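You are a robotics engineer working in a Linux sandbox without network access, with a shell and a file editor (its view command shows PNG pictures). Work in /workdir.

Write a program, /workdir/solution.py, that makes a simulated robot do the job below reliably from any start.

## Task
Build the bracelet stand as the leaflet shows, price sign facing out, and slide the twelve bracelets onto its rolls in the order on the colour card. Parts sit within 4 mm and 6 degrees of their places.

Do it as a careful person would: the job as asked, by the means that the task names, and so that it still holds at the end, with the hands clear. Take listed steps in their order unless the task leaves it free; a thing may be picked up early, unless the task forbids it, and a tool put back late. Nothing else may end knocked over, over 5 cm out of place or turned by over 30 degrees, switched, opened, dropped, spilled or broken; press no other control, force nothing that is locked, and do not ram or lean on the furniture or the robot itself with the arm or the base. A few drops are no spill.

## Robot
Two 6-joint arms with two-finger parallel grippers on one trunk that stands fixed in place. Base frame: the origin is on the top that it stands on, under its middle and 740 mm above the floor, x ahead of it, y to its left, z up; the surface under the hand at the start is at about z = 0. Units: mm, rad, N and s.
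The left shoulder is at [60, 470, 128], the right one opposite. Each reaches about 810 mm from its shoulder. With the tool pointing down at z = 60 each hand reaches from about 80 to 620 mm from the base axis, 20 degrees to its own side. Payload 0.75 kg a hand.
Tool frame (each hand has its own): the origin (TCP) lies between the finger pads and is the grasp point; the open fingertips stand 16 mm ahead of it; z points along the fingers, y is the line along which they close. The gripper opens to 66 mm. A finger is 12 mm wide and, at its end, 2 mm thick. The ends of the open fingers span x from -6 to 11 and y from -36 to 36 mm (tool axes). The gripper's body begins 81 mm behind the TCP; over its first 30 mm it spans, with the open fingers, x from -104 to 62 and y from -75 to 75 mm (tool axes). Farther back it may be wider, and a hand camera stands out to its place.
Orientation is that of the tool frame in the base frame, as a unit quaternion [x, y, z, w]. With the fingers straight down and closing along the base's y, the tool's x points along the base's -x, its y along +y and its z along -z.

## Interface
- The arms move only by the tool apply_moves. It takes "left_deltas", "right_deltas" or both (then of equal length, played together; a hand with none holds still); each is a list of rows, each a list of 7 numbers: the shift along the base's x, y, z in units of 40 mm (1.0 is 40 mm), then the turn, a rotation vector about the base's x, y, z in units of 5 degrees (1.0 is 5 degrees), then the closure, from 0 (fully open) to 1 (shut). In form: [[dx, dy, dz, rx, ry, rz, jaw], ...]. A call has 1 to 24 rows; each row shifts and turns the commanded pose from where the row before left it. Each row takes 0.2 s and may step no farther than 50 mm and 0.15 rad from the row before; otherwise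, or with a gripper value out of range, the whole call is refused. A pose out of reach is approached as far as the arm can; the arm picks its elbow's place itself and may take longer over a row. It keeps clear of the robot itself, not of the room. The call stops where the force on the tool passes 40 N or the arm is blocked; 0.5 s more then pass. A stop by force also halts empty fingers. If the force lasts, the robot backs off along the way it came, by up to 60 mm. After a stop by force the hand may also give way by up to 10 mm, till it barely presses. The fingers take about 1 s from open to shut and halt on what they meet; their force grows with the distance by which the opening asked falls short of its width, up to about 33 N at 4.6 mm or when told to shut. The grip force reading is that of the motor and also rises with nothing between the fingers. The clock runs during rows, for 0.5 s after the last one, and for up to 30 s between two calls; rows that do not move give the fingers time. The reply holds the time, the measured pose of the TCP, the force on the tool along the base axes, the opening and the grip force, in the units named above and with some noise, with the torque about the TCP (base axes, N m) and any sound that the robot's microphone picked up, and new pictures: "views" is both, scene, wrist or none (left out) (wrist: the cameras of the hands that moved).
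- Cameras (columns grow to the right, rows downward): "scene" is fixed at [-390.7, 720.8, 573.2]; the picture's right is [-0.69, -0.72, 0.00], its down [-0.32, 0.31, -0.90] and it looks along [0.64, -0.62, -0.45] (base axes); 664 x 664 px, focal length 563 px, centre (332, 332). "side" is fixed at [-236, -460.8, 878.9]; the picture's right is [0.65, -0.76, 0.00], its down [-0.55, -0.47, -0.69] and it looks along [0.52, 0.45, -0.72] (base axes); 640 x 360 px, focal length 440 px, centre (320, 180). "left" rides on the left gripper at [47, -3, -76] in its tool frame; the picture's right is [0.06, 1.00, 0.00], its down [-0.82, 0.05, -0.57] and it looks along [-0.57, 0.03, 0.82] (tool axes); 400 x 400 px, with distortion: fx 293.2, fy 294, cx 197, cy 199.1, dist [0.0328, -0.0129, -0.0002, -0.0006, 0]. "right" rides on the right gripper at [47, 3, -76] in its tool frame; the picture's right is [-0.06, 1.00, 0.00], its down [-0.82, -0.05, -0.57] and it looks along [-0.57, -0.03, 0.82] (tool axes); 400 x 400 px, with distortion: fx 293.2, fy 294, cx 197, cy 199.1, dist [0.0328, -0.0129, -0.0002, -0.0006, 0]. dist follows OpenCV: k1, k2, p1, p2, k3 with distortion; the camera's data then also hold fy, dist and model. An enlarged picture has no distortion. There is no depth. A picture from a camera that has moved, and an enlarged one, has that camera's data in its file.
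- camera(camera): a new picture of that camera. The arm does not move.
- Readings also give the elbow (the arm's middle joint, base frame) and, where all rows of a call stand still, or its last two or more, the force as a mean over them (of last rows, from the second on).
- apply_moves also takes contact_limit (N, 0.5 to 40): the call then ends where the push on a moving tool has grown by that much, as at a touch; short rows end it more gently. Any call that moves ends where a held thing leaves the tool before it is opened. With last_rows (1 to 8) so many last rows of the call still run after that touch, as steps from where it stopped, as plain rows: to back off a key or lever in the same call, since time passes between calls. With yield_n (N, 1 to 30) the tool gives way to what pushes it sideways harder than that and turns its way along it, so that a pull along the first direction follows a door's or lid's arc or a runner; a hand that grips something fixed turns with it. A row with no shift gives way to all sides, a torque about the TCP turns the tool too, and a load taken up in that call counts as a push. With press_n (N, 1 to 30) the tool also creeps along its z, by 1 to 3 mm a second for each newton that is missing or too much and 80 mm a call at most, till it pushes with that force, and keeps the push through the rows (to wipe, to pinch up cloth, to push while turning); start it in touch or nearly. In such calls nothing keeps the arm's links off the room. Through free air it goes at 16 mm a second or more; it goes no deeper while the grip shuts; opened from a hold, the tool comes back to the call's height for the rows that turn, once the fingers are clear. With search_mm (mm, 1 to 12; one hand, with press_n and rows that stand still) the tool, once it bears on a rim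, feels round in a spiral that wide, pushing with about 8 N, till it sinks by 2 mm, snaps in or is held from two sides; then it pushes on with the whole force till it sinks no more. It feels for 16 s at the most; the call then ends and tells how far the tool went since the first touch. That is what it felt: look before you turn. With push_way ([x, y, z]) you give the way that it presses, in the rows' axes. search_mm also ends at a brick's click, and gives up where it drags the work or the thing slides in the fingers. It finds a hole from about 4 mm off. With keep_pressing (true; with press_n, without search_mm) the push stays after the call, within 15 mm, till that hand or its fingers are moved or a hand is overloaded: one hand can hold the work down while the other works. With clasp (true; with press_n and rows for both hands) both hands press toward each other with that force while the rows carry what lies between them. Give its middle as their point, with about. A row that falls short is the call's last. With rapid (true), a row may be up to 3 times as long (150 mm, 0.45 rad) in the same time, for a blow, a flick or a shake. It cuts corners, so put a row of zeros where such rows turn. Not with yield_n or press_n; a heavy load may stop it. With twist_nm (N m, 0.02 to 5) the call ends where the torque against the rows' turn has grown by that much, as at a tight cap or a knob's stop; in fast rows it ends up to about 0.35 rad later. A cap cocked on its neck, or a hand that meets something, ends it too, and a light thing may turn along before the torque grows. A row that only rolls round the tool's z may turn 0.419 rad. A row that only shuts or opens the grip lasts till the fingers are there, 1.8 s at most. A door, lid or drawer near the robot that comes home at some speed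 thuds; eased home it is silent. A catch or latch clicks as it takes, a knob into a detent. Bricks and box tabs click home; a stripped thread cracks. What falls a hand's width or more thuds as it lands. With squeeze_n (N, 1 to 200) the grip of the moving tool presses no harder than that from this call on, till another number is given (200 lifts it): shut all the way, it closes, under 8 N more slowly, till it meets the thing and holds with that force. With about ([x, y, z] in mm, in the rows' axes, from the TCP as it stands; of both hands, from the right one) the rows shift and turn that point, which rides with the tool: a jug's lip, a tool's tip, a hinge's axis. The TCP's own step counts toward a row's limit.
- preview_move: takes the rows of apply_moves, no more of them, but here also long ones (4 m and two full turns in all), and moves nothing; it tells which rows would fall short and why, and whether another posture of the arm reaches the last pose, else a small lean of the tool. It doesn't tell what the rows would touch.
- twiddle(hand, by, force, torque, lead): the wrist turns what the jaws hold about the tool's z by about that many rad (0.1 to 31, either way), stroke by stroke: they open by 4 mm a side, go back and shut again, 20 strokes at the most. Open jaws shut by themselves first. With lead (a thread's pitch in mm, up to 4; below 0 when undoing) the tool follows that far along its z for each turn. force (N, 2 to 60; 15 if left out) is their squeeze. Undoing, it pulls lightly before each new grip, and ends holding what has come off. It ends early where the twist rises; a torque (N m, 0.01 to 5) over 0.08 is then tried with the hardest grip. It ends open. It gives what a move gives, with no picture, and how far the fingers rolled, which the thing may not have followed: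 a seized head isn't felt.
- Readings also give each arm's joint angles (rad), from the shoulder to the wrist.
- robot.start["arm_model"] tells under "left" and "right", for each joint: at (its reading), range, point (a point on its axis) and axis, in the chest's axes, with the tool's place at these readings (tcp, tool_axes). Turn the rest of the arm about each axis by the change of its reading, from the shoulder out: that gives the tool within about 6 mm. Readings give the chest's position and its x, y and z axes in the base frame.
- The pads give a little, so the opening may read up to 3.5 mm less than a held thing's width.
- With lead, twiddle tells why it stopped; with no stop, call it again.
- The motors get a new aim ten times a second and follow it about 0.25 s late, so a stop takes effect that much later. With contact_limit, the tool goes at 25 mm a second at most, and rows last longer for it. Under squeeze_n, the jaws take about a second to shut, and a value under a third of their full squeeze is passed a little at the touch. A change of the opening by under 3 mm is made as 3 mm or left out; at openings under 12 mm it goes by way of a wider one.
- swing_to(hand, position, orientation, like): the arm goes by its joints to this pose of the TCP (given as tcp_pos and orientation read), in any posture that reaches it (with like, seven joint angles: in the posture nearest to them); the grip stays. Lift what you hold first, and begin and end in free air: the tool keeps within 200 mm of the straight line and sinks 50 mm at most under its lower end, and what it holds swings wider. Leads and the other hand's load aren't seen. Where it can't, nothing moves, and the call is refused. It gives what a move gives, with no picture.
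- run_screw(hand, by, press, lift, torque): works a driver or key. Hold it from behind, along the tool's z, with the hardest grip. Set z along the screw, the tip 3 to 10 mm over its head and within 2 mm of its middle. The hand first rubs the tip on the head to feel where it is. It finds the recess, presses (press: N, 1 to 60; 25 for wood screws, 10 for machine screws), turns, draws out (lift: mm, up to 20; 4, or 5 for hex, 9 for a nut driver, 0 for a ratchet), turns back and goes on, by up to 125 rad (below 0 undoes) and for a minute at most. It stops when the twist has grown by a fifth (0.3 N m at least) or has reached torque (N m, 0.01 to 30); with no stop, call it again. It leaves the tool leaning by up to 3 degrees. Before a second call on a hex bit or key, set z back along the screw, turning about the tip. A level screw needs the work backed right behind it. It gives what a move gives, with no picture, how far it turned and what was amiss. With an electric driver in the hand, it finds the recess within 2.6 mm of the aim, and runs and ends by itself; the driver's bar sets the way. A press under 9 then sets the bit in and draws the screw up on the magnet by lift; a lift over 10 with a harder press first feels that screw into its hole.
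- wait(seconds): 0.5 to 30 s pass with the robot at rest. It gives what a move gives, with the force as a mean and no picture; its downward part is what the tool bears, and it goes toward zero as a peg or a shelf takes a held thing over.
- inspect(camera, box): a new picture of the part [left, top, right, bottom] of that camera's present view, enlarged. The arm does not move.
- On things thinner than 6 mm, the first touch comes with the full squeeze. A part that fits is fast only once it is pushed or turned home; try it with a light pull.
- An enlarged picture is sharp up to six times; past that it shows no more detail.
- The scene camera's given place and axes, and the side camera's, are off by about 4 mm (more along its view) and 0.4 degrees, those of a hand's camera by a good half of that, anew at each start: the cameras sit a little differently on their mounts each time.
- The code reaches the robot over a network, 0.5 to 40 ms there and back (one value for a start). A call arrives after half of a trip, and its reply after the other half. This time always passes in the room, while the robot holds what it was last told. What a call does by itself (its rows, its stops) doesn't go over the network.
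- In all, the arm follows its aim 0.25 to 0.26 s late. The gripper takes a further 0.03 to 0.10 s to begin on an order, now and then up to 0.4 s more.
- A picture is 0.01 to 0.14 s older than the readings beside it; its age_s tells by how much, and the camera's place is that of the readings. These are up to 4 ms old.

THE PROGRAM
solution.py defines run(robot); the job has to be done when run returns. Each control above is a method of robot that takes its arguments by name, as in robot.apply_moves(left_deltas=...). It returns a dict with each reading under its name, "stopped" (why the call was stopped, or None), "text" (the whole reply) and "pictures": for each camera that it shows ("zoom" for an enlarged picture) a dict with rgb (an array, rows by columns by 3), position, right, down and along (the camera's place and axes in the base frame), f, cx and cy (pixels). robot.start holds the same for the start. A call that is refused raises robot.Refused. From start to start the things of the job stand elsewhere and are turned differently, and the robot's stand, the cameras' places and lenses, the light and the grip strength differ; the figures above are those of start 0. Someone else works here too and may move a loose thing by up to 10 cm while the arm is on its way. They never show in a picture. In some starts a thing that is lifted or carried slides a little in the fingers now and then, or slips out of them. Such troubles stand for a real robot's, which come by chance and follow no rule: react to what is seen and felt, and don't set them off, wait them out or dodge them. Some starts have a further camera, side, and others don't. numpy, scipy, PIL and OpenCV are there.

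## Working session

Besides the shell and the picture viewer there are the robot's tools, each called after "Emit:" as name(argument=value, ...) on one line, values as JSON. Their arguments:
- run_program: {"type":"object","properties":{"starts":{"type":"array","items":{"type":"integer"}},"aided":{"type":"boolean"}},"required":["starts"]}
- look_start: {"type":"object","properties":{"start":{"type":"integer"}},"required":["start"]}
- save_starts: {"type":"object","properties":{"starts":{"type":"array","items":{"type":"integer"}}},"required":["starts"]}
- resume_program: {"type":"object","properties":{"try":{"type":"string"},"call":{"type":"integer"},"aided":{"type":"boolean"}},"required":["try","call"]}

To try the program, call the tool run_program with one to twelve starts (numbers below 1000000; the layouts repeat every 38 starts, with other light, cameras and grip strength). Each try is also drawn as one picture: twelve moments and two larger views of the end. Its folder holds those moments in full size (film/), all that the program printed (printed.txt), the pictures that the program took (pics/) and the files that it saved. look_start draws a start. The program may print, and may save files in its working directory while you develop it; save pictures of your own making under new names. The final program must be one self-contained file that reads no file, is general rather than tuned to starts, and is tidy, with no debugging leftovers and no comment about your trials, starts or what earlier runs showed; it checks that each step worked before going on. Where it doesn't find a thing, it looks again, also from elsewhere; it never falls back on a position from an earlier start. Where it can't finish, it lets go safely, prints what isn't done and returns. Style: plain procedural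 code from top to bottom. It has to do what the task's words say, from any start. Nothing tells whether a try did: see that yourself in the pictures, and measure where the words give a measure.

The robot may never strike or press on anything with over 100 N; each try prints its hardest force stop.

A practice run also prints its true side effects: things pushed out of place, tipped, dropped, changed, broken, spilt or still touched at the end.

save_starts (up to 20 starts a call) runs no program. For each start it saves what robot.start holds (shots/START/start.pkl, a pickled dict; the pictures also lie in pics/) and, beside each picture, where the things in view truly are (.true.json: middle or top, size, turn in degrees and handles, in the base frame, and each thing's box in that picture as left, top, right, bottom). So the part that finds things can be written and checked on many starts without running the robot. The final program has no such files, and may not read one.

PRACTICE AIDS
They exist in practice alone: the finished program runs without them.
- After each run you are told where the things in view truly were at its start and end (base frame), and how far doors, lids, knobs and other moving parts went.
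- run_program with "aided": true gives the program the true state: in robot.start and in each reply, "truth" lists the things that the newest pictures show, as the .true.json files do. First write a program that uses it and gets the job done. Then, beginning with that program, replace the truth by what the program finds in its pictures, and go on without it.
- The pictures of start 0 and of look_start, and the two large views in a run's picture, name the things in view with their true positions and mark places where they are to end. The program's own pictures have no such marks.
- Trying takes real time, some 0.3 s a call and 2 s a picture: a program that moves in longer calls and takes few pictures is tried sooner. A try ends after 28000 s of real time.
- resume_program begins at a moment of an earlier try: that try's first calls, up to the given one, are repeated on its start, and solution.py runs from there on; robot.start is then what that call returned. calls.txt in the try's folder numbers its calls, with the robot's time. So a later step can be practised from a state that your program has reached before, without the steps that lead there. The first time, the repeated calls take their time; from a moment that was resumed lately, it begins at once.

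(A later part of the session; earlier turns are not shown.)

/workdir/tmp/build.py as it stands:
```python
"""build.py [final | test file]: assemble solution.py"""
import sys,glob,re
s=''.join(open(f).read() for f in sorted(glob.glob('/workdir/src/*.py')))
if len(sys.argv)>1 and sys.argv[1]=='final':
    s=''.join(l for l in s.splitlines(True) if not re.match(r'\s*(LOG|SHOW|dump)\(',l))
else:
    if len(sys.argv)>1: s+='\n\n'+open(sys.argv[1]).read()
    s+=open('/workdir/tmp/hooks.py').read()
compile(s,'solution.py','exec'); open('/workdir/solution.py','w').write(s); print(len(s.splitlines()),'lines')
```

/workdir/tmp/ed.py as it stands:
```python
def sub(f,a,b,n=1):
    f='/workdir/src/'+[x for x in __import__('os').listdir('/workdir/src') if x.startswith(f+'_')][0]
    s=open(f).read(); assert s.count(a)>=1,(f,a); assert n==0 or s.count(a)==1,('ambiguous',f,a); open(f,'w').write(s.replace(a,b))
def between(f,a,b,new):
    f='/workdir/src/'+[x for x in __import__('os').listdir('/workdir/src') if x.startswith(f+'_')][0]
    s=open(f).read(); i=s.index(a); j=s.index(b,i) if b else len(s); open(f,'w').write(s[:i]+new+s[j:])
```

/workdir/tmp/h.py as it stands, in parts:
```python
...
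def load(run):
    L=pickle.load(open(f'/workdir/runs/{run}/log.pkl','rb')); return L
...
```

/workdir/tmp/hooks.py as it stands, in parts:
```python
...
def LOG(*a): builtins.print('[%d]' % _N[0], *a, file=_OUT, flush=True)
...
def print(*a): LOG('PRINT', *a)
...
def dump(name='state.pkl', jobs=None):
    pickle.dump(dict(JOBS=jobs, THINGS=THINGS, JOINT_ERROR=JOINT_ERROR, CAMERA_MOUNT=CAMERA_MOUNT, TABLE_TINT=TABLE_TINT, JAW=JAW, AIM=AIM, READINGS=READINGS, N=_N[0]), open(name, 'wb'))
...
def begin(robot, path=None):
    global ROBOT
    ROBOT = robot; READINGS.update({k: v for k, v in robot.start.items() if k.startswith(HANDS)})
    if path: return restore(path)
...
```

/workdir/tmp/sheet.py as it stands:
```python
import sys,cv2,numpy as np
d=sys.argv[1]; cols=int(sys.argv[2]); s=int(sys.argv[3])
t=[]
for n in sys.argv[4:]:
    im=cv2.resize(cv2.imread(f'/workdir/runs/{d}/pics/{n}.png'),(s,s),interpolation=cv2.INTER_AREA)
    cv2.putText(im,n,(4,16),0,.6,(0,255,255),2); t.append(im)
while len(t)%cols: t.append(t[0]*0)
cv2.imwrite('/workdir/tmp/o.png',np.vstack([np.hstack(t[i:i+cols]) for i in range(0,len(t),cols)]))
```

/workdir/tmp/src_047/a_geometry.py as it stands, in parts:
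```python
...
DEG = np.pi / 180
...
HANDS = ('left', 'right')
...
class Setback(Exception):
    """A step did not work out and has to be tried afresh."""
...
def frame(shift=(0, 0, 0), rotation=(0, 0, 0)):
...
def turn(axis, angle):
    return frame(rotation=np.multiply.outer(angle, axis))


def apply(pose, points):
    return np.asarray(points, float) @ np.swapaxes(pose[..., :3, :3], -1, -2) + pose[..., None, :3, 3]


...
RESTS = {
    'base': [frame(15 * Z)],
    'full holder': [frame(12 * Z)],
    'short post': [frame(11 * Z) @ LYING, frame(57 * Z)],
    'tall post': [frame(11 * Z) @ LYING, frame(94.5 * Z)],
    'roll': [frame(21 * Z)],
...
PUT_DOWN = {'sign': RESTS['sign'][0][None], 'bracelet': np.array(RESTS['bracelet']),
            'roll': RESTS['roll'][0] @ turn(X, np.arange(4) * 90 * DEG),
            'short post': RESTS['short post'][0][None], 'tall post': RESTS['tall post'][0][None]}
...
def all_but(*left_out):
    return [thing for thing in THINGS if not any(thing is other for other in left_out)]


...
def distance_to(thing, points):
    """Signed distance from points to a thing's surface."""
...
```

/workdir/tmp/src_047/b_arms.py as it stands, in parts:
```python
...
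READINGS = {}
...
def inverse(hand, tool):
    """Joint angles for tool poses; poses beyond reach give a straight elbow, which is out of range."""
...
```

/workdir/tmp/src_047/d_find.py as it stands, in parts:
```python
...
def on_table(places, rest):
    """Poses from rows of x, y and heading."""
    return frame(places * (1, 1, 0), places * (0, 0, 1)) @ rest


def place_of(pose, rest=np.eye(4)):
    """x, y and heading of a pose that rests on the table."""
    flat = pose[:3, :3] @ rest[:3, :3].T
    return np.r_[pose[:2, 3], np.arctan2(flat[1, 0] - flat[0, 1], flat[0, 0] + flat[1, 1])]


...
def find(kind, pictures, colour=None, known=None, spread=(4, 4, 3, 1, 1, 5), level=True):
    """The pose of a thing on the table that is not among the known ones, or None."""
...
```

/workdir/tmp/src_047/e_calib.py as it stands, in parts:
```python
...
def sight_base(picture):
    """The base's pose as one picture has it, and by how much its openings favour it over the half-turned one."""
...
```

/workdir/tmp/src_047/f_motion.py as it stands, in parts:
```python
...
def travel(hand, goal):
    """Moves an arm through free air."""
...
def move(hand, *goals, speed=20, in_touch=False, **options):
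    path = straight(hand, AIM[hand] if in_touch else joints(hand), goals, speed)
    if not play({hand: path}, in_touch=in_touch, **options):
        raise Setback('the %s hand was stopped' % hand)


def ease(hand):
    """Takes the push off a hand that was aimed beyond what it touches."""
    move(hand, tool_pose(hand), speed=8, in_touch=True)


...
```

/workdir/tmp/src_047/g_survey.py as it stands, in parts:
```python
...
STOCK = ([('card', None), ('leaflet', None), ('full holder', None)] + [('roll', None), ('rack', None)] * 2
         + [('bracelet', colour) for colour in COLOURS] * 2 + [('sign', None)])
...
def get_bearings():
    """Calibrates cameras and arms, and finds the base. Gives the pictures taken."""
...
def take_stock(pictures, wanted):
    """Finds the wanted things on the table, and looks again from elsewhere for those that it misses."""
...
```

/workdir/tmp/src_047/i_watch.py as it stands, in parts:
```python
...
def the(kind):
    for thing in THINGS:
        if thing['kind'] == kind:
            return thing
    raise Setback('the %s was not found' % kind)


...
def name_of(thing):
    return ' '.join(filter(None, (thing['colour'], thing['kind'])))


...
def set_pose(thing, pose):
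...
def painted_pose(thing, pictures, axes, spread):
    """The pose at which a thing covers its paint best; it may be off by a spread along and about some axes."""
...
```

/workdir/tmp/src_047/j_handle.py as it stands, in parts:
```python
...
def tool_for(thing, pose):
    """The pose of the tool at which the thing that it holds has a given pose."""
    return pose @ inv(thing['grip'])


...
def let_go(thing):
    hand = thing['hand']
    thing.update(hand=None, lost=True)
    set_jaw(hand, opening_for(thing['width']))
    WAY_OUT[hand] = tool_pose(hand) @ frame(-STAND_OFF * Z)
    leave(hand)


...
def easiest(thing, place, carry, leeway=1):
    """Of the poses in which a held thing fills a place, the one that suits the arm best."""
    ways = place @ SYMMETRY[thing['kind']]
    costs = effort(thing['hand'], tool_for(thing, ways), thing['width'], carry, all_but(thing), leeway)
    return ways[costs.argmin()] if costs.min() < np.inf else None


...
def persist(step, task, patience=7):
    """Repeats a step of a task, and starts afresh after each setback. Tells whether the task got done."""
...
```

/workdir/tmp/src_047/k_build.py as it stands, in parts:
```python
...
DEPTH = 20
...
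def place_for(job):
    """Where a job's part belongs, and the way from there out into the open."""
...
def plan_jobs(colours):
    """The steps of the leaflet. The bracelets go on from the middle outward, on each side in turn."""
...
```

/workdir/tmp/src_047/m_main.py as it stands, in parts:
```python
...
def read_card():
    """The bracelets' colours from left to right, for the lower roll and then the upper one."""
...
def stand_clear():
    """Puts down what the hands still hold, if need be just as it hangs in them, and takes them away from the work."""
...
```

View /workdir/tmp/o.png

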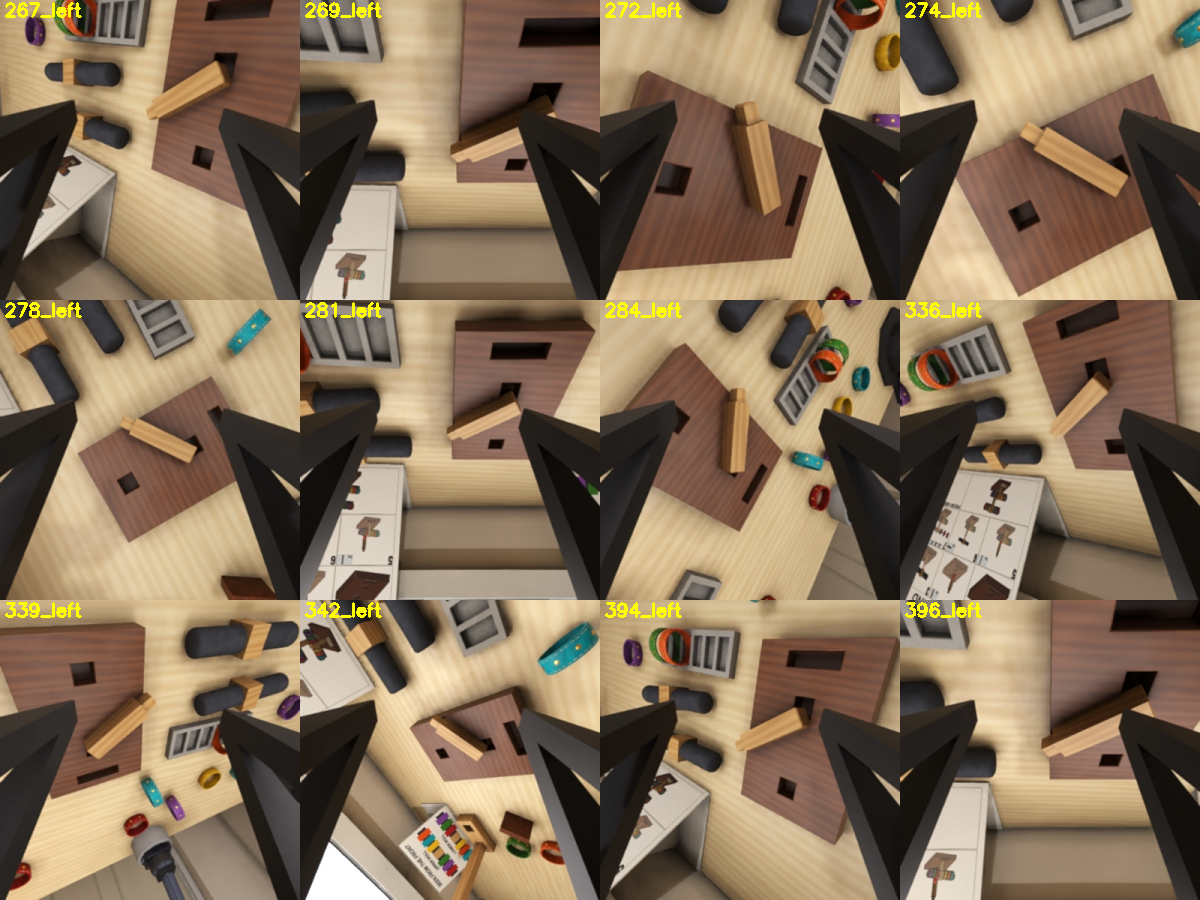

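```bash
cd /workdir; sed -n 1,62p src/d_find.py; grep -n "^def on_table" -A8 src/*.py; grep -n "^def place_of" -A5 src/*.py;  grep -n "^def distance_to" -A14 src/*.py; grep -n "find(" src/*.py; grep -n "^def evidence" -A16 src/*.py
```

```text
# ---------------------------------------------------------------- finding things

TABLE_LOW, TABLE_HIGH = np.array([-30, -640]), np.array([720, 640])
SPOTS = 70
# Places on the table beside a rack, which must not be pale.
BESIDE_RACK = np.array([(x, y, -7) for x in range(-90, 91, 20) for y in (-50, 50)])


def paint_spots(kind, colour):
    """Points scattered through a thing, by the paint that shows there."""
    sizes = np.array([np.dot(half, np.roll(half, 1)) for _, _, half, _ in PARTS[kind]]) ** 0.5
    spots = {}
    for (_, centre, half, name), count in zip(PARTS[kind], SPOTS * sizes / sizes.sum()):
        cloud = centre + RANDOM.uniform(-1, 1, (900, 3)) * (np.array(half) - 0.8)
        cloud = cloud[distance_to({'kind': kind, 'pose': np.eye(4)}, cloud) < -0.7][:int(count) + 1]
        spots[name or colour] = np.vstack([spots.get(name or colour, np.zeros((0, 3))), cloud])
    return dict(spots, bare=BESIDE_RACK) if kind == 'rack' else spots


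def evidence(picture, name, known, slack=5):
    """For each pixel: 1 if it shows a paint that no known thing accounts for, -1 if another, 0 if unsure."""
    layer = cv2.blur(2 * cv2.dilate(paint(picture, name), np.ones((slack, slack), np.uint8)) - 1, (slack, slack))
    covered, owned = np.zeros((2,) + layer.shape, np.uint8)
    for thing in known:
        for form, centre, half, _ in PARTS[thing['kind']]:
            pixels, depth = project(picture, apply(thing['pose'], corners_of(form, centre, half)))
            if (depth > 40).sum() > 3:
                hull = cv2.convexHull(pixels[depth > 40].astype(np.int32))
                mask = covered if name in COLOURS and name != thing['colour'] and thing['kind'] not in ('card', 'leaflet') else owned
                cv2.fillConvexPoly(mask, hull, 1)
                cv2.polylines(mask, [hull], True, 1, 2 * slack if mask is owned else 1)
    for pixel, depth, radius in zip(*project(picture, picture['balls'][0]), picture['balls'][1]):
        if depth > 40:
            cv2.circle(owned, tuple(int(v) for v in pixel), int((radius + 5) * picture['f'] / depth), 1, -1)
    return np.where(covered, layer.clip(0), layer).clip(max=name != 'bare') * (picture['free'] & (owned == 0))


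def paint_scores(poses, spots, pictures, layers):
    """For each picture and pose, from -1 to 1, how well the spots fall on their paints."""
    points = {name: apply(poses, cloud).astype(np.float32) for name, cloud in spots.items()}
    return np.array([sum(pixel_values(layer[name], project(picture, points[name])[0]).sum(-1) for name in spots)
                     for picture, layer in zip(pictures, layers)]) / SPOTS


def on_table(places, rest):
    """Poses from rows of x, y and heading."""
    return frame(places * (1, 1, 0), places * (0, 0, 1)) @ rest


def place_of(pose, rest=np.eye(4)):
    """x, y and heading of a pose that rests on the table."""
    flat = pose[:3, :3] @ rest[:3, :3].T
    return np.r_[pose[:2, 3], np.arctan2(flat[1, 0] - flat[0, 1], flat[0, 0] + flat[1, 1])]


def likely_places(kind, rest, spots, pictures, layers):
    """A few distinct places where a resting thing would cover its paints best."""
    size, main = radius_of(kind), max(spots, key=lambda name: len(spots[name]))
    seeds = [np.zeros((0, 2))]
    for picture, layer in zip(pictures, layers):
src/d_find.py:47:def on_table(places, rest):
src/d_find.py-48-    """Poses from rows of x, y and heading."""
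src/d_find.py-49-    return frame(places * (1, 1, 0), places * (0, 0, 1)) @ rest
src/d_find.py-50-
src/d_find.py-51-
src/d_find.py-52-def place_of(pose, rest=np.eye(4)):
src/d_find.py-53-    """x, y and heading of a pose that rests on the table."""
src/d_find.py-54-    flat = pose[:3, :3] @ rest[:3, :3].T
src/d_find.py-55-    return np.r_[pose[:2, 3], np.arctan2(flat[1, 0] - flat[0, 1], flat[0, 0] + flat[1, 1])]
src/d_find.py:52:def place_of(pose, rest=np.eye(4)):
src/d_find.py-53-    """x, y and heading of a pose that rests on the table."""
src/d_find.py-54-    flat = pose[:3, :3] @ rest[:3, :3].T
src/d_find.py-55-    return np.r_[pose[:2, 3], np.arctan2(flat[1, 0] - flat[0, 1], flat[0, 0] + flat[1, 1])]
src/d_find.py-56-
src/d_find.py-57-
src/a_geometry.py:134:def distance_to(thing, points):
src/a_geometry.py-135-    """Signed distance from points to a thing's surface."""
src/a_geometry.py-136-    local = apply(inv(thing['pose']), points)
src/a_geometry.py-137-    nearest = np.inf
src/a_geometry.py-138-    for form, centre, half, _ in PARTS[thing['kind']]:
src/a_geometry.py-139-        beyond = np.abs(local - centre) - half
src/a_geometry.py-140-        if form != 'box':
src/a_geometry.py-141-            radial = np.hypot(local[..., 1], local[..., 2])
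src/a_geometry.py-142-            outward = radial - half[1] if form == 'rod' else np.maximum(radial - half[1], BORE - radial)
src/a_geometry.py-143-            beyond = np.stack([beyond[..., 0], outward], -1)
src/a_geometry.py-144-        nearest = np.minimum(nearest, norm(np.maximum(beyond, 0), axis=-1) + np.minimum(beyond.max(-1), 0))
src/a_geometry.py-145-    return nearest
src/a_geometry.py-146-
src/a_geometry.py-147-
src/a_geometry.py-148-def in_the_way(thing, eye, points, skin=0.25):
src/d_find.py:95:def find(kind, pictures, colour=None, known=None, spread=(4, 4, 3, 1, 1, 5), level=True):
src/d_find.py:119:    pose = find('full holder', pictures)
src/e_calib.py:30:        pose = find('base', [picture], known=[], spread=(8, 8, 15, 3, 3, 5), level=False) if enough else None
src/g_survey.py:76:            pose = finder(pictures) if finder else find(kind, pictures, colour)
src/i_watch.py:208:            pose = find(thing['kind'], pictures, thing['colour'], all_but(thing))
src/i_watch.py:230:                    pose = find(near['kind'], [picture], near['colour'], all_but(near))
src/m_main.py:14:            pose = find('card', pictures[-1:], known=all_but(card))
src/d_find.py:22:def evidence(picture, name, known, slack=5):
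src/d_find.py-23-    """For each pixel: 1 if it shows a paint that no known thing accounts for, -1 if another, 0 if unsure."""
src/d_find.py-24-    layer = cv2.blur(2 * cv2.dilate(paint(picture, name), np.ones((slack, slack), np.uint8)) - 1, (slack, slack))
src/d_find.py-25-    covered, owned = np.zeros((2,) + layer.shape, np.uint8)
src/d_find.py-26-    for thing in known:
src/d_find.py-27-        for form, centre, half, _ in PARTS[thing['kind']]:
src/d_find.py-28-            pixels, depth = project(picture, apply(thing['pose'], corners_of(form, centre, half)))
src/d_find.py-29-            if (depth > 40).sum() > 3:
src/d_find.py-30-                hull = cv2.convexHull(pixels[depth > 40].astype(np.int32))
src/d_find.py-31-                mask = covered if name in COLOURS and name != thing['colour'] and thing['kind'] not in ('card', 'leaflet') else owned
src/d_find.py-32-                cv2.fillConvexPoly(mask, hull, 1)
src/d_find.py-33-                cv2.polylines(mask, [hull], True, 1, 2 * slack if mask is owned else 1)
src/d_find.py-34-    for pixel, depth, radius in zip(*project(picture, picture['balls'][0]), picture['balls'][1]):
src/d_find.py-35-        if depth > 40:
src/d_find.py-36-            cv2.circle(owned, tuple(int(v) for v in pixel), int((radius + 5) * picture['f'] / depth), 1, -1)
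src/d_find.py-37-    return np.where(covered, layer.clip(0), layer).clip(max=name != 'bare') * (picture['free'] & (owned == 0))
src/d_find.py-38-
```

```bash
cd /workdir/tmp; cat > e70.py <<'E'
from ed import sub
sub('k', """    if thing['pose'][2, 3] - goal[2, 3] > slack:
        ease""", """    if thing['pose'][2, 3] - goal[2, 3] > slack or READINGS[thing['hand'] + '_ft_force'][2] > 12:
        ease""")
sub('k', '''"""Moves a held thing to a pose, and checks that nothing holds it up."""''',
 '''"""Moves a held thing to a pose, and checks that it neither holds the hand up nor is pushed through the fingers."""''')
sub('d', """spread=(4, 4, 3, 1, 1, 5), level=True):
    \"\"\"The pose of a thing on the table that is not among the known ones, or None.\"\"\"""",
"""spread=(4, 4, 3, 1, 1, 5), level=True, floor=0):
    \"\"\"The pose of a thing that is not among the known ones, or None. It rests on the table, or a floor that much higher.\"\"\"""")
sub('d', """    for rest in RESTS.get(kind, []):
""", """    for rest in [frame(floor * Z) @ rest for rest in RESTS.get(kind, [])]:
""")
sub('i', """def examine(thing):
    \"\"\"Refits, from two sides, a thing that may have come to rest askew or end for end.\"\"\"""",
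"""def examine(thing, poses):
    \"\"\"Refits, from two sides, a thing that may have come to rest askew or end for end near one of some poses.\"\"\"""")
sub('i', "guesses = [thing['pose'], painted_pose(thing, pictures, frame(thing", "guesses = [*poses, painted_pose(thing, pictures, frame(thing")
sub('i', """def search(thing, guesses=()):""", """def sightings(thing, pictures):
    \"\"\"Where the pictures seem to show a thing: on top of the base, if its paint stands out there, or on the table.\"\"\"
    base = the('base')
    if thing is base:
        seen = [picture for picture in pictures[-14:] if sight_base(picture)[1] > 0.05]
        return [on_table(place_of(picture['pose'] @ picture['base'][0]), RESTS['base'][0]) for picture in seen]
    poses = [find(thing['kind'], pictures, thing['colour'], all_but(thing))]
    if thing['kind'] != 'sign':
        pose = find(thing['kind'], pictures[:3], thing['colour'], all_but(thing, base), floor=30)
        if pose is not None and distance_to(base, pose[None, :3, 3] * (1, 1, 0) + 15 * Z) < 3:
            poses.insert(0, pose)
    return [pose for pose in poses if pose is not None]


def search(thing, guesses=()):""")
sub('i', """        if thing['kind'] == 'base':
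            poses = [picture['pose'] @ picture['base'][0] for picture in pictures[-14:] if sight_base(picture)[1] > 0.05]
            pose = on_table(place_of(poses[0]), RESTS['base'][0]) if poses else None
        else:
            pose = find(thing['kind'], pictures, thing['colour'], all_but(thing))
        if pose is not None:
            set_pose(thing, pose)
            if thing['kind'] in PUT_DOWN:
                examine(thing)
            break
""", """        poses = sightings(thing, pictures)
        if poses:
            set_pose(thing, poses[0])
            if thing['kind'] in PUT_DOWN:
                examine(thing, poses)
            break
""")
E
PYTHONPATH=. python3 e70.py; cd ..; grep -n "examine(" src/*.py; grep -n "^def all_but" -A3 src/*.py; grep -n "search(" src/*.py; grep -n "'sign':" src/a_geometry.py
cat > tmp/x53.py <<'E'
def run(robot):
    global ROBOT
    ROBOT = robot
    READINGS.update({name: value for name, value in robot.start.items() if name.startswith(HANDS)})
    take_stock(get_bearings(), STOCK)
    jobs = plan_jobs(read_card())
    persist(make_room, {'tows': 0})
    dump('s%d.pkl' % _N[0], jobs)
    plain = check_hold
    def spoiled(thing, before, place, carry):
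        plain(thing, before, place, carry)
        if thing['kind'] == 'short post' and jobs[0]['tries'] == 1:
            set_pose(thing, frame((2, -6, 0)) @ thing['pose'])
    globals()['check_hold'] = spoiled
    for job in jobs[:1]:
        LOG('==', name_of(job), job.get('station', ''))
        LOG(persist(advance, job))
        dump('s%d.pkl' % _N[0], jobs)
    stand_clear()
E
python3 tmp/build.py tmp/x53.py
```

```text
src/i_watch.py:177:def examine(thing, poses):
src/i_watch.py:222:                examine(thing, poses)
src/a_geometry.py:120:def all_but(*left_out):
src/a_geometry.py-121-    return [thing for thing in THINGS if not any(thing is other for other in left_out)]
src/a_geometry.py-122-
src/a_geometry.py-123-
src/i_watch.py:204:def search(thing, guesses=()):
src/j_handle.py:148:                search(the('base'))
src/k_build.py:243:        search(thing, landings(thing, job))
src/l_room.py:140:            search(thing)
73:    'sign': [('box', (0, 0, 0), (30, 8, 22.5), 'walnut')],
95:    'sign': [frame(22.5 * Z), frame(8 * Z) @ turn(X, 90 * DEG), frame(30 * Z) @ LYING],
100:PUT_DOWN = {'sign': RESTS['sign'][0][None], 'bracelet': np.array(RESTS['bracelet']),
110:    'sign': [((0, -8, 10.3), (28.7, 0, 11.7))],
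2184 lines
```

Emit:
resume_program(try="050_start34", call=1)

```text
start 34: the program ran to its end; ended at 282 s after 113 calls; force stops 0; side effects: none; picture: runs/052_start34/film.png
truly, at the start (base frame, mm): weighted stand base middle [400.0, 109.0, 15.0], turned -90.0 degrees; short oak post middle [529.0, 340.0, 57.0], turned -88.0 degrees; velvet roll middle [392.0, -156.0, 21.0], turned -87.0 degrees; studded bracelet middle [526.0, 227.0, 10.0], turned 148.0 degrees; studded bracelet middle [352.0, 416.0, 10.0], turned 150.0 degrees; studded bracelet middle [203.0, 488.0, 10.0], turned 13.0 degrees; studded bracelet middle [101.0, 38.0, 10.0], turned -135.0 degrees; studded bracelet middle [305.0, -165.0, 32.0], turned -93.0 degrees; studded bracelet middle [318.0, -343.0, 10.0], turned 61.0 degrees; tall oak post middle [527.0, 404.0, 95.0], turned -88.0 degrees; velvet roll middle [480.0, -123.0, 21.0], turned -91.0 degrees; studded bracelet middle [104.0, 284.0, 10.0], turned -81.0 degrees; studded bracelet middle [419.0, -20.0, 10.0], turned 6.0 degrees; studded bracelet middle [432.0, 414.0, 10.0], turned 40.0 degrees; studded bracelet middle [168.0, -154.0, 10.0], turned -30.0 degrees; studded bracelet middle [154.0, -260.0, 10.0], turned -151.0 degrees
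truly, at the end (base frame, mm): weighted stand base middle [400.0, 108.0, 15.0], turned -90.0 degrees; short oak post middle [365.0, 109.0, 61.0], turned 180.0 degrees; velvet roll middle [392.0, -156.0, 21.0], turned -87.0 degrees; studded bracelet middle [526.0, 227.0, 10.0], turned 148.0 degrees; studded bracelet middle [352.0, 416.0, 10.0], turned 150.0 degrees; studded bracelet middle [203.0, 488.0, 10.0], turned 13.0 degrees; studded bracelet middle [101.0, 38.0, 10.0], turned -135.0 degrees; studded bracelet middle [305.0, -165.0, 32.0], turned -93.0 degrees; studded bracelet middle [318.0, -343.0, 10.0], turned 61.0 degrees; tall oak post middle [527.0, 404.0, 95.0], turned -88.0 degrees; velvet roll middle [480.0, -123.0, 21.0], turned -91.0 degrees; studded bracelet middle [104.0, 284.0, 10.0], turned -81.0 degrees; studded bracelet middle [419.0, -20.0, 10.0], turned 6.0 degrees; studded bracelet middle [432.0, 414.0, 10.0], turned 40.0 degrees; studded bracelet middle [168.0, -154.0, 10.0], turned -30.0 degrees; studded bracelet middle [154.0, -260.0, 10.0], turned -151.0 degrees
```

```bash
cd /workdir; sed -n '/== short post/,$p' runs/052_start34/out.txt | grep -v "view\|settle\|camera" | cut -c1-150 | head -40; ls runs/052_start34/*.pkl
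```

```text
[58] == short post 
[60]    refit holder [ 4.67 -1.65  0.11 -0.   -0.02 12.05] share 0.95 paint 0.43 doubt 0.65
[60]    refit teal bracelet [ 0.22 -1.36 -0.04 -0.11 -0.09  0.  ] share 0.67 paint 0.93 doubt 1.35
[60]    refit sign [-0.86 -1.76 -0.21 -0.51  0.57 -0.59] share 1.00 paint 0.59 doubt 1.13
[60]    refit short post [12.19 -2.58  0.   -0.37  0.19 10.88] share 0.94 paint 0.91 doubt 1.13
[63]    refit short post [-1.45  0.69 -5.94  0.13 -0.25  1.06] share 0.79 paint 0.94 doubt 1.31
[65]    nearing [0.24 1.5  2.04]
[66]    nearing [ 1.05  0.17 -1.05]
[66]    at grasp [ 1.05  0.17 -1.05] dislike 0.375
[67]    gripped 20.9 29.9
[75]    refit short post [ 0.82 -2.19  5.67  1.05  0.16 -0.66] share 0.95 paint 0.94 doubt 0.17
[75]    refit short post [  2.88   0.65 -13.12  -0.12  -0.83  -0.45] share 0.58 paint 0.86 doubt 0.20
[83]    dip [ 2.15 -5.05 19.18 -1.2  -1.61 -0.94] [2.2, -3.5, 6.1]
[83] PRINT Trying again: the short post does not go in
[93]    refit short post [-0.73  6.13  1.35 -0.43  3.28  0.1 ] share 0.92 paint 0.96 doubt 0.18
[93]    refit short post [-10.2    4.19  -5.67   7.31 -20.18  -3.5 ] share 0.51 paint 0.91 doubt 0.51
[100]    dip [ 3.99 -0.28 12.19 -0.45 -0.74 -0.16] [1.3, 0.8, 0.0]
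[101]    lower [ 2.91  0.14  1.87 -0.09 -0.34  0.08] [4.3, -2.2, 0.6]
[102]    lower [ 0.47  0.06  0.42 -0.2  -0.25  0.15] [5.2, -3.4, 0.8]
[102]    before release (np.float64(1.4948211162170468), np.float64(0.3490032251322158))
[109]    refit short post [-0.41 -0.64  1.06  0.07  0.5   0.13] share 0.93 paint 0.94 doubt 0.34
[111]    off by 1.3 mm 0.5 deg
[111] True
[113] real time 118 cpu 31
runs/052_start34/aligns.pkl
runs/052_start34/motion.pkl
runs/052_start34/s111.pkl
runs/052_start34/s58.pkl
runs/052_start34/state.pkl
```

```bash
cd /workdir; wc -l runs/052_start34/calls.txt; sed -n 57,61p runs/052_start34/calls.txt; cat > tmp/x54.py <<'E'
def run(robot):
    jobs = begin(robot, '/workdir/runs/052_start34/s58.pkl')
    plain = check_hold
    def spoiled(thing, before, place, carry):
        plain(thing, before, place, carry)
        if thing['kind'] == 'short post' and jobs[0]['tries'] == 1:
            set_pose(thing, frame((2, -6, -6)) @ thing['pose'])
    globals()['check_hold'] = spoiled
    for job in jobs[:1]:
        LOG('==', name_of(job), job.get('station', ''))
        LOG(persist(advance, job))
        dump('s%d.pkl' % _N[0], jobs)
    stand_clear()
E
python3 tmp/build.py tmp/x54.py
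```

```text
114 runs/052_start34/calls.txt
57 110.8 s apply_moves
58 130.1 s apply_moves
59 130.2 s camera
60 133.0 s apply_moves
61 133.0 s camera
2178 lines
```

Emit:
resume_program(try="052_start34", call=59)

```text
start 34: the program ran to its end; ended at 271 s after 57 calls; force stops 0; side effects: none; picture: runs/053_start34/film.png
truly, at the start (base frame, mm): weighted stand base middle [400.0, 109.0, 15.0], turned -90.0 degrees; short oak post middle [529.0, 340.0, 57.0], turned -88.0 degrees; velvet roll middle [392.0, -156.0, 21.0], turned -87.0 degrees; studded bracelet middle [526.0, 227.0, 10.0], turned 148.0 degrees; studded bracelet middle [352.0, 416.0, 10.0], turned 150.0 degrees; studded bracelet middle [203.0, 488.0, 10.0], turned 13.0 degrees; studded bracelet middle [101.0, 38.0, 10.0], turned -135.0 degrees; studded bracelet middle [305.0, -165.0, 32.0], turned -93.0 degrees; studded bracelet middle [318.0, -343.0, 10.0], turned 61.0 degrees; tall oak post middle [527.0, 404.0, 95.0], turned -88.0 degrees; velvet roll middle [480.0, -123.0, 21.0], turned -91.0 degrees; studded bracelet middle [104.0, 284.0, 10.0], turned -81.0 degrees; studded bracelet middle [419.0, -20.0, 10.0], turned 6.0 degrees; studded bracelet middle [432.0, 414.0, 10.0], turned 40.0 degrees; studded bracelet middle [168.0, -154.0, 10.0], turned -30.0 degrees; studded bracelet middle [154.0, -260.0, 10.0], turned -151.0 degrees
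truly, at the end (base frame, mm): weighted stand base middle [400.0, 109.0, 15.0], turned -90.0 degrees; short oak post middle [365.0, 108.0, 61.0], turned 180.0 degrees; velvet roll middle [392.0, -156.0, 21.0], turned -87.0 degrees; studded bracelet middle [526.0, 227.0, 10.0], turned 148.0 degrees; studded bracelet middle [352.0, 416.0, 10.0], turned 150.0 degrees; studded bracelet middle [203.0, 488.0, 10.0], turned 13.0 degrees; studded bracelet middle [101.0, 38.0, 10.0], turned -135.0 degrees; studded bracelet middle [305.0, -165.0, 32.0], turned -93.0 degrees; studded bracelet middle [318.0, -343.0, 10.0], turned 61.0 degrees; tall oak post middle [526.0, 404.0, 95.0], turned -89.0 degrees; velvet roll middle [480.0, -123.0, 21.0], turned -91.0 degrees; studded bracelet middle [104.0, 284.0, 10.0], turned -81.0 degrees; studded bracelet middle [419.0, -20.0, 10.0], turned 6.0 degrees; studded bracelet middle [432.0, 414.0, 10.0], turned 40.0 degrees; studded bracelet middle [168.0, -154.0, 10.0], turned -30.0 degrees; studded bracelet middle [154.0, -260.0, 10.0], turned -151.0 degrees
```

```bash
cd /workdir; sed -n '/== short post/,$p' runs/053_start34/out.txt | grep -v "view\|settle\|camera" | cut -c1-150 | sed -n 8,50p
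```

```text
[66]    at grasp [1.94 0.34 2.05] dislike 0.375
[67]    gripped 20.9 30.2
[74]    refit short post [ 0.64 -1.44  6.25  1.23  0.31 -1.23] share 0.97 paint 0.98 doubt 0.21
[74]    refit short post [ 0.63 -1.43  6.23  1.24  0.31 -1.22] share 0.97 paint 0.98 doubt 0.21
[83]    dip [-0.22 -5.2  15.69 -0.68 -0.94 -1.26] [3.2, -5.0, 6.3]
[84]    lower [ 0.07 -5.15  9.62 -0.9  -0.93 -0.67] [-0.1, -2.1, 13.0]
[85] PRINT Trying again: the short post does not go in
[95]    refit short post [-0.14  8.75  4.02 -0.19  3.15 -0.66] share 0.92 paint 0.99 doubt 0.15
[95]    refit short post [-7.57  5.48  6.39  4.61 -7.3   0.04] share 0.68 paint 0.95 doubt 0.22
[102]    dip [-0.08  1.   10.08 -0.27 -0.12 -0.05] [2.5, -2.8, -0.4]
[103]    lower [ 0.04  0.59 -0.49  0.25  0.01  0.28] [1.5, 0.1, -2.6]
[104]    lower [0.11 0.03 0.69 0.13 0.09 0.04] [0.8, -1.0, -0.5]
[104]    before release (np.float64(1.6913925245712982), np.float64(0.1655242629993452))
[111]    refit short post [-0.89 -0.54  1.72  0.07  0.33  0.04] share 0.90 paint 0.89 doubt 0.17
[113]    off by 2.0 mm 0.3 deg
[113] True
[115] real time 82 cpu 5
```

```bash
cd /workdir; sed -n 75,108p runs/053_start34/calls.txt | awk '{printf "%s:%s ", $1,$2}'; echo; python3 - <<'E'
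import pickle,numpy as np
M=pickle.load(open('/workdir/runs/053_start34/motion.pkl','rb'))
for m in M:
    if 76<=m['N']<=106 and m['control']=='apply_moves':
        rows=m['args'].get('left_deltas') or []
        if len(rows): print(m['N'],m['clock'],len(rows),(np.sum(rows,0)[:3]*40).round(1),m['who'][-3:-1],m['force']['left'])
E
```

```text
75:162.8 76:168.5 77:172.7 78:174.3 79:176.0 80:177.7 81:179.4 82:184.8 83:190.1 84:193.6 85:195.3 86:196.6 87:198.0 88:199.5 89:200.8 90:202.1 91:207.8 92:209.9 93:209.9 94:215.7 95:219.2 96:219.2 97:225.0 98:227.3 99:229.2 100:230.9 101:236.2 102:241.5 103:245.0 104:246.3 105:247.7 106:249.2 107:251.1 108:254.2 
77 174.3 5 [ -3.5   6.6 -14.7] ['set_peg', 'move'] [1.7, -2.9, -0.9]
78 176.0 6 [-0.3  1.6 -6. ] ['set_peg', 'settle'] [-0.7, 1.8, -1.7]
79 177.7 6 [ 0.8 -1.7 -0.1] ['set_peg', 'settle'] [0.7, 0.4, -1.1]
80 179.4 6 [-0.5  1.2 -1. ] ['set_peg', 'settle'] [1.9, -1.7, -0.3]
81 184.8 24 [ -6.   -7.3 -11.8] ['set_peg', 'move'] [-1.7, 6.5, 0.9]
82 190.1 24 [3.  5.2 5. ] ['set_peg', 'move'] [3.0, -6.1, 1.0]
83 193.6 15 [  7.8   6.  -10.1] ['set_peg', 'move'] [3.2, -5.0, 6.3]
84 195.3 6 [ 0.1  4.9 -9.5] ['lower', 'move'] [-0.1, -2.1, 13.0]
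85 196.6 4 [ 0.1 -4.9  9.4] ['ease', 'move'] [-0.3, -1.9, 3.3]
86 198.0 4 [0. 0. 0.] ['recover', '<lambda>'] [-0.1, -0.9, 3.9]
87 199.5 5 [-0.7  5.  29.4] ['leave', 'move'] [0.2, -0.8, -1.0]
89 202.1 4 [ 4.6 -2.6  8.3] ['travel', 'follow'] [1.4, -2.0, -0.9]
98 229.2 6 [ -0.1  -7.8 -16.4] ['set_peg', 'move'] [3.8, -5.6, 0.2]
99 230.9 6 [-0.7  0.9 -7.5] ['set_peg', 'settle'] [1.4, -0.6, -0.4]
100 236.2 24 [  5.6   4.  -11.9] ['set_peg', 'move'] [-1.6, 1.6, -1.3]
101 241.5 24 [-3.7 -1.2  5.1] ['set_peg', 'move'] [3.4, -7.3, -0.9]
102 245.0 15 [ -5.6  -6.2 -11.2] ['set_peg', 'move'] [2.5, -2.8, -0.4]
103 246.3 4 [ 0.1 -1.  -4. ] ['lower', 'move'] [1.5, 0.1, -2.6]
104 247.7 4 [ 0.1 -0.6 -4.5] ['lower', 'move'] [0.8, -1.0, -0.5]
105 249.2 4 [0. 0. 0.] ['let_go', 'set_jaw'] [0.1, -0.9, -0.2]
106 251.1 7 [-24.5   0.7  54.5] ['leave', 'move'] [-0.1, -0.7, -0.6]
```

```bash
cd /workdir/tmp; cat > e71.py <<'E'
from ed import sub
sub('k', '''def lower(thing, goal, slack, speed=3):
    """Moves a held thing to a pose, and checks that it neither holds the hand up nor is pushed through the fingers."""
    move(thing['hand'], tool_for(thing, goal), speed=speed)
''', '''def check_sunk(thing, height):
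    """Starts afresh unless a held thing is down to a height. Under a firm push it may only have slid in the fingers."""
    if thing['pose'][2, 3] > height or READINGS[thing['hand'] + '_ft_force'][2] > 12:
        ease(thing['hand'])
        raise Setback('the %s does not go in' % name_of(thing))


def lower(thing, goal, slack):
    move(thing['hand'], tool_for(thing, goal), speed=3)
''')
sub('k', '''    if thing['pose'][2, 3] - goal[2, 3] > slack or READINGS[thing['hand'] + '_ft_force'][2] > 12:
        ease(thing['hand'])
        raise Setback('the %s does not go in' % name_of(thing))
''', '''    check_sunk(thing, goal[2, 3] + slack)
''')
sub('k', '''    if thing['pose'][2, 3] - place[2, 3] > DEPTH - 3.5:
        raise Setback('the %s does not go in' % name_of(thing))
''', '''    check_sunk(thing, place[2, 3] + DEPTH - 3.5)
''')
E
PYTHONPATH=. python3 e71.py; cd ..; grep -n "lower(" src/*.py
cat > tmp/x55.py <<'E'
def run(robot):
    jobs = begin(robot, STATE)
    def dropping(plain):
        def step(thing, job):
            if job['tries'] > 1 or job.get('dropped'):
                return plain(thing, job)
            job['dropped'] = True
            hand, base = thing['hand'], the('base')['pose']
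            place = easiest(thing, *place_for(job))
            if 'post' in thing['kind']:
                goal = frame(base[:3, :3] @ (10, 25, 28)) @ place
                goal = frame(goal[:3, 3]) @ turn(base[:3, 0], -20 * DEG) @ frame(-goal[:3, 3]) @ goal
            elif thing['kind'] == 'roll':
                goal = place.copy(); goal[:3, 3] = apply(base, [(10, 45, 15 + 21 + 15)])[0]
            else:
                goal = place.copy(); goal[:3, 3] = apply(base, [(np.sign(job['station']) * 35, 60, 15 + 29 + 25)])[0]
                goal = frame(goal[:3, 3]) @ turn(base[:3, 1], -np.sign(job['station']) * 50 * DEG) @ frame(-goal[:3, 3]) @ goal
            travel(hand, inverse(hand, tool_for(thing, frame(40 * Z) @ goal)))
            move(hand, tool_for(thing, goal), speed=8)
            LOG('DROP', name_of(thing))
            let_go(thing)
            thing['pose'] = place
            return False
        return step
    for name in ('set_peg', 'set_roll', 'thread'):
        globals()[name] = dropping(globals()[name])
    for job in jobs[:3]:
        LOG('==', name_of(job), job.get('station', ''))
        LOG(persist(advance, job))
        dump('s%d.pkl' % _N[0], jobs)
    stand_clear()
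STATE = '/workdir/runs/052_start34/s58.pkl'
E
python3 tmp/build.py tmp/x55.py
```

```text
src/k_build.py:67:def lower(thing, goal, slack):
src/k_build.py:107:        lower(thing, frame(height * Z) @ place, slack)
src/k_build.py:130:        lower(roll, frame(height * Z) @ place, slack)
2200 lines
```

Emit:
resume_program(try="052_start34", call=59)

```text
start 34: the program ran to its end; ended at 792 s after 240 calls; force stops 0; side effects: none; picture: runs/054_start34/film.png
truly, at the start (base frame, mm): weighted stand base middle [400.0, 109.0, 15.0], turned -90.0 degrees; short oak post middle [529.0, 340.0, 57.0], turned -88.0 degrees; velvet roll middle [392.0, -156.0, 21.0], turned -87.0 degrees; studded bracelet middle [526.0, 227.0, 10.0], turned 148.0 degrees; studded bracelet middle [352.0, 416.0, 10.0], turned 150.0 degrees; studded bracelet middle [203.0, 488.0, 10.0], turned 13.0 degrees; studded bracelet middle [101.0, 38.0, 10.0], turned -135.0 degrees; studded bracelet middle [305.0, -165.0, 32.0], turned -93.0 degrees; studded bracelet middle [318.0, -343.0, 10.0], turned 61.0 degrees; tall oak post middle [527.0, 404.0, 95.0], turned -88.0 degrees; velvet roll middle [480.0, -123.0, 21.0], turned -91.0 degrees; studded bracelet middle [104.0, 284.0, 10.0], turned -81.0 degrees; studded bracelet middle [419.0, -20.0, 10.0], turned 6.0 degrees; studded bracelet middle [432.0, 414.0, 10.0], turned 40.0 degrees; studded bracelet middle [168.0, -154.0, 10.0], turned -30.0 degrees; studded bracelet middle [154.0, -260.0, 10.0], turned -151.0 degrees
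truly, at the end (base frame, mm): weighted stand base middle [400.0, 108.0, 15.0], turned -90.0 degrees; short oak post middle [410.0, 102.0, 41.0], turned 73.0 degrees; velvet roll middle [392.0, -156.0, 21.0], turned -87.0 degrees; studded bracelet middle [526.0, 227.0, 10.0], turned 148.0 degrees; studded bracelet middle [352.0, 416.0, 10.0], turned 150.0 degrees; studded bracelet middle [203.0, 488.0, 10.0], turned 13.0 degrees; studded bracelet middle [101.0, 38.0, 10.0], turned -135.0 degrees; studded bracelet middle [305.0, -165.0, 32.0], turned -93.0 degrees; studded bracelet middle [318.0, -343.0, 10.0], turned 61.0 degrees; tall oak post middle [527.0, 404.0, 95.0], turned -88.0 degrees; velvet roll middle [172.0, 106.0, 21.0], turned -53.0 degrees; studded bracelet middle [104.0, 284.0, 10.0], turned -81.0 degrees; studded bracelet middle [419.0, -20.0, 10.0], turned 6.0 degrees; studded bracelet middle [432.0, 414.0, 10.0], turned 40.0 degrees; studded bracelet middle [168.0, -154.0, 10.0], turned -30.0 degrees; studded bracelet middle [154.0, -260.0, 10.0], turned -151.0 degrees
```

```bash
cd /workdir; grep "==\|PRINT\|DROP\|  find\|off by\|True\|False\|Error\|examine\|stopped" runs/054_start34/out.txt | cut -c1-130 | head -70
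```

```text
[58] == short post 
[70] DROP short post
[72] PRINT Looking for the short post
[74]   find short post None [430.  94.  41.] 8 sum 0.98 max 0.98 share 0.96
[74]   find short post None [433.  96.  41.] 175 sum 0.96 max 0.96 share 0.81
[74]   find short post None [462. 109.  87.] -70 sum 0.44 max 0.44 share 0.43
[74]   find short post None [465. 111.  87.] -19 sum 0.41 max 0.41 share 0.41
[74]   find short post None [415. 109.  87.] -71 sum 0.41 max 0.41 share 0.36
[78]    view 4 examine
[78]    view 5 examine
[78]    off by 73.1 mm 89.0 deg
[80] PRINT Moving the short post to a handier spot.
[80] PRINT Trying again: the short post is out of reach
[82]    off by 73.2 mm 89.1 deg
[84] PRINT Moving the short post to a handier spot.
[84] PRINT Trying again: the short post is out of reach
[86]    off by 73.1 mm 89.2 deg
[88] PRINT Moving the short post to a handier spot.
[88] PRINT Trying again: the short post is out of reach
[90]    off by 72.9 mm 89.1 deg
[92] PRINT Moving the short post to a handier spot.
[92] PRINT Trying again: the short post is out of reach
[94]    off by 73.1 mm 89.0 deg
[96] PRINT Moving the short post to a handier spot.
[96] PRINT Trying again: the short post is out of reach
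[98]    off by 73.3 mm 89.0 deg
[100] PRINT Moving the short post to a handier spot.
[100] PRINT Trying again: the short post is out of reach
[102]    off by 73.0 mm 89.1 deg
[104] PRINT Moving the short post to a handier spot.
[104] PRINT Trying again: the short post is out of reach
[106]    off by 73.5 mm 89.2 deg
[108] PRINT Moving the short post to a handier spot.
[108] PRINT Trying again: the short post is out of reach
[110] False
[110] == roll 
[131] DROP roll
[133] PRINT Looking for the roll
[137]   find roll None [478.  37.  21.] 92 sum 0.30 max 0.30 share 0.46
[137]   find roll None [463.  65.  51.] 93 sum 0.51 max 0.51 share 0.52
[137]   find roll None [457.  82.  51.] -85 sum 0.43 max 0.43 share 0.69
[141]    view 19 examine
[141]    view 20 examine
[141]    off by 55.9 mm 0.8 deg
[176] PRINT Trying again: the roll does not go in
[197] PRINT Trying again: the roll does not go in
[200] PRINT Moving the roll to a handier spot.
[215]    off by 279.7 mm 8.9 deg
[240] PRINT Trying again: the roll has slid in the hand
[242] PRINT Moving the roll to a handier spot.
[242] PRINT Trying again: the roll is out of reach
[244] PRINT Moving the roll to a handier spot.
[244] PRINT Trying again: the roll is out of reach
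[246] PRINT Moving the roll to a handier spot.
[246] PRINT Trying again: the roll is out of reach
[248] PRINT Moving the roll to a handier spot.
[248] PRINT Trying again: the roll is out of reach
[250] PRINT Moving the roll to a handier spot.
[250] PRINT Trying again: the roll is out of reach
[252] PRINT Moving the roll to a handier spot.
[252] PRINT Trying again: the roll is out of reach
[254] PRINT Moving the roll to a handier spot.
[254] PRINT Trying again: the roll is out of reach
[256] PRINT Moving the roll to a handier spot.
[256] PRINT Trying again: the roll is out of reach
[258] False
[258] == yellow bracelet -28
[261] PRINT Trying again: the yellow bracelet is not where it was
[263] PRINT Looking for the yellow bracelet
[264] PRINT Trying again: the right hand finds no place to look from
```

```bash
cd /workdir; cat src/h_grasp.py; cat tmp/h.py | head -30
```

```text
# ---------------------------------------------------------------- choosing a grasp

STAND_OFF = 60
LIFT = 45 * Z


def grasp(point, closing, pointing, tilt, depth, width, dislike=0.0):
    """A way to hold a thing: the tool's pose in the thing's frame, tilted about the line of closing."""
    pose = frame(point)
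    pose[:3, :3] = np.c_[np.cross(closing, pointing), closing, pointing]
    return {'pose': pose @ turn(Y, tilt * DEG) @ frame((-2.5, 0, -depth)), 'width': width, 'dislike': dislike}


def post_grasps(heights):
    return [grasp(height * Z, Y, -Z, tilt, 4, 22, abs(abs(tilt) - 35) / 40 + rank * 0.3)
            for rank, height in enumerate(heights) for tilt in (0, 20, -20, 35, -35, 50, -50, 65, -65, 80, -80)]


GRASPS = {
    'short post': post_grasps((5, 18)),
    'tall post': post_grasps((5, 30, 55)),
    'roll': [grasp(2 * Z, Y, -Z, tilt, 4, 42, abs(tilt) / 45) for tilt in range(-45, 46, 15)]
    + [grasp(x * X, (0, np.cos(spin), np.sin(spin)), (0, np.sin(spin), -np.cos(spin)), tilt, 8, 36, 2 + abs(tilt) / 200)
       for x in (-30, 30) for tilt in (-45, -25, 0, 25, 45) for spin in np.arange(16) * 22.5 * DEG],
    'bracelet': [grasp(3.5 * np.cos(tilt * DEG) * X, Y, -X, tilt, 9, 56, abs(abs(tilt) - 25) / 45 + (0 < tilt < 50) * 1.5)
                 for tilt in range(-90, 91, 15)]
    + [grasp(4 * X + 26.5 * Y, Y, -X, tilt, 10, 3, 4) for tilt in (-40, -20, 0, 20, 40)],
    'sign': [grasp(14 * Z, side * X, -Z, tilt, 11, 60, abs(tilt) / 90 + 0.6 * (side > 0))
             for side in (-1, 1) for tilt in range(-60, 61, 10)]
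    + [grasp(12 * Z, side * Y, -Z, tilt, 8, 16, 1.3) for side in (-1, 1) for tilt in range(-60, 61, 15)],
}
# The turns after which a thing looks and fits as before.
QUARTERS = turn(Z, np.arange(4) * 90 * DEG)
SPINS = turn(X, np.arange(24) * 15 * DEG)
SYMMETRY = {'short post': QUARTERS, 'tall post': QUARTERS, 'roll': QUARTERS[::2], 'sign': QUARTERS[:1],
            'bracelet': np.concatenate([SPINS, QUARTERS[2] @ SPINS])}


def opening_for(width):
    return min(66, width + 20)


def padded_balls(opening):
    """The gripper's balls, grown by how far each strays when the hand is tilted to right what it holds."""
    balls = hand_balls(opening)
    balls[:, 3] += 0.06 * (norm(balls[:, :3], axis=1) - 40).clip(0)
    return balls


def effort(hand, tools, width, carry, things, leeway=0):
    """How awkward it is to grip or let go at tool poses; the load comes or goes along carry.

    A leeway of 1 uses up the margins that a plan keeps for a thing that lies a little off in the hand.
    """
    cost = np.full(len(tools), np.inf)
    shares = np.array([0, 0.25, 0.6, 1])[:, None, None]
    empty, loaded = (inverse(hand, ways) for ways in (tools @ frame(-STAND_OFF * shares * Z), frame(shares * carry) @ tools))
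    both = np.concatenate([empty, loaded])
    room = joint_room(both).min(0)
    able = (room > -0.08 * leeway) & (np.ptp(both, axis=0).max(1) < 1.3)
    for arm, posture in DEAD_ENDS:
        able &= (arm != hand) | (np.abs(both - posture).max(2).min(0) > 0.3)
    if able.any():
        clear = np.minimum(*[clearance(hand, q[:, able].reshape(-1, 6), padded_balls(opening), things, False).reshape(4, -1).min(0)
                             for q, opening in ((empty, opening_for(width)), (loaded, width + 4))])
        q = empty[0, able]
        cost[able] = (np.where(clear > 0.5 - 2 * leeway, 4 / (clear.clip(0.5) + 1), np.inf) + 5 * (0.45 - room[able]).clip(0)
                      + 0.15 * np.abs(q[:, 3]) + 0.1 * np.abs(q[:, 5]))
    return cost


def fits(kind, option):
    """Whether nothing but the pads touches a thing that is held in this way."""
    balls = hand_balls(option['width'] + 4)
    return (distance_to({'kind': kind, 'pose': inv(option['pose'])}, balls[:, :3]) > balls[:, 3]).all()


def best_grasp(hand, thing, lift, place, carry, leeway):
    """The cheapest way for a hand to take a thing and bring it to a place: its cost and the grasp."""
    turns, best = SYMMETRY[thing['kind']], (np.inf, None)
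    others = all_but(thing, held_by(hand))
    for option in sorted(GRASPS[thing['kind']], key=lambda option: option['dislike']):
        if option['dislike'] > best[0] or not fits(thing['kind'], option):
            continue
        tools = thing['pose'] @ turns @ option['pose']
        taking = effort(hand, tools, option['width'], lift, others, leeway)
        taking += sum(1.5 * (norm(difference(tool, tools)[:, 3:], axis=1) < 0.5) for tool in thing['failed grasps'])
        cost = option['dislike'] + taking.min()
        if cost < best[0]:
            cost += effort(hand, place @ turns @ option['pose'], option['width'], carry, others).min()
        if cost < best[0]:
            best = cost, dict(option, pose=turns[taking.argmin()] @ option['pose'])
    return best
import sys,pickle,glob,time,json
sys.path.insert(0,'/workdir/tmp')
from sheet import sheet
LOG=SHOW=lambda *a,**k:None
for _f in sorted(glob.glob('/workdir/src/*.py')): exec(compile(open(_f).read(),_f,'exec'))
np.set_printoptions(precision=2,suppress=True,linewidth=170)
def overlay(pic,things=None,scale=1,col=(0,255,0),crop=None):
    im=cv2.resize(pic['rgb'][...,::-1].clip(0,255).astype(np.uint8),None,fx=scale,fy=scale,interpolation=cv2.INTER_CUBIC)
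    eye=pic['pose'][:3,3]
    for t in (THINGS if things is None else things):
        P,W=edge_points(t,eye,max(.5,3*norm(t['pose'][:3,3]-eye)/pic['f'])); s=in_sight(pic,P,THINGS+[t])
        for u in project(pic,P[s])[0]: cv2.circle(im,tuple(np.int32(((u+.5)*scale-.5)*16)),6,col,-1,cv2.LINE_AA,4)
    return im
def truth_things(T):
    out=[]
    for t in T:
        n=t['name']; c=np.array(t['centre'],float); M=frame(c)@turn(Z,t['yaw']*DEG)
        k='base' if 'base' in n else 'short post' if 'short' in n else 'tall post' if 'tall' in n else 'roll' if 'roll' in n else 'bracelet' if 'bracelet' in n else None
        if k=='bracelet' and c[2]<15: M=M@turn(Y,np.pi/2)
        if k: out.append((k,M))
    return out
RUNS=['007_start13']+['008_start%d'%n for n in (0,2,43,9,49,12,17,56)]
def load(run):
    L=pickle.load(open(f'/workdir/runs/{run}/log.pkl','rb')); return L
def pics_of(L,tags=('survey','calib')):
    out=[]
    for e in L:
        if e['tag'] in tags and e.get('pictures'):
            READINGS.update(e)
            for h in HANDS:
```

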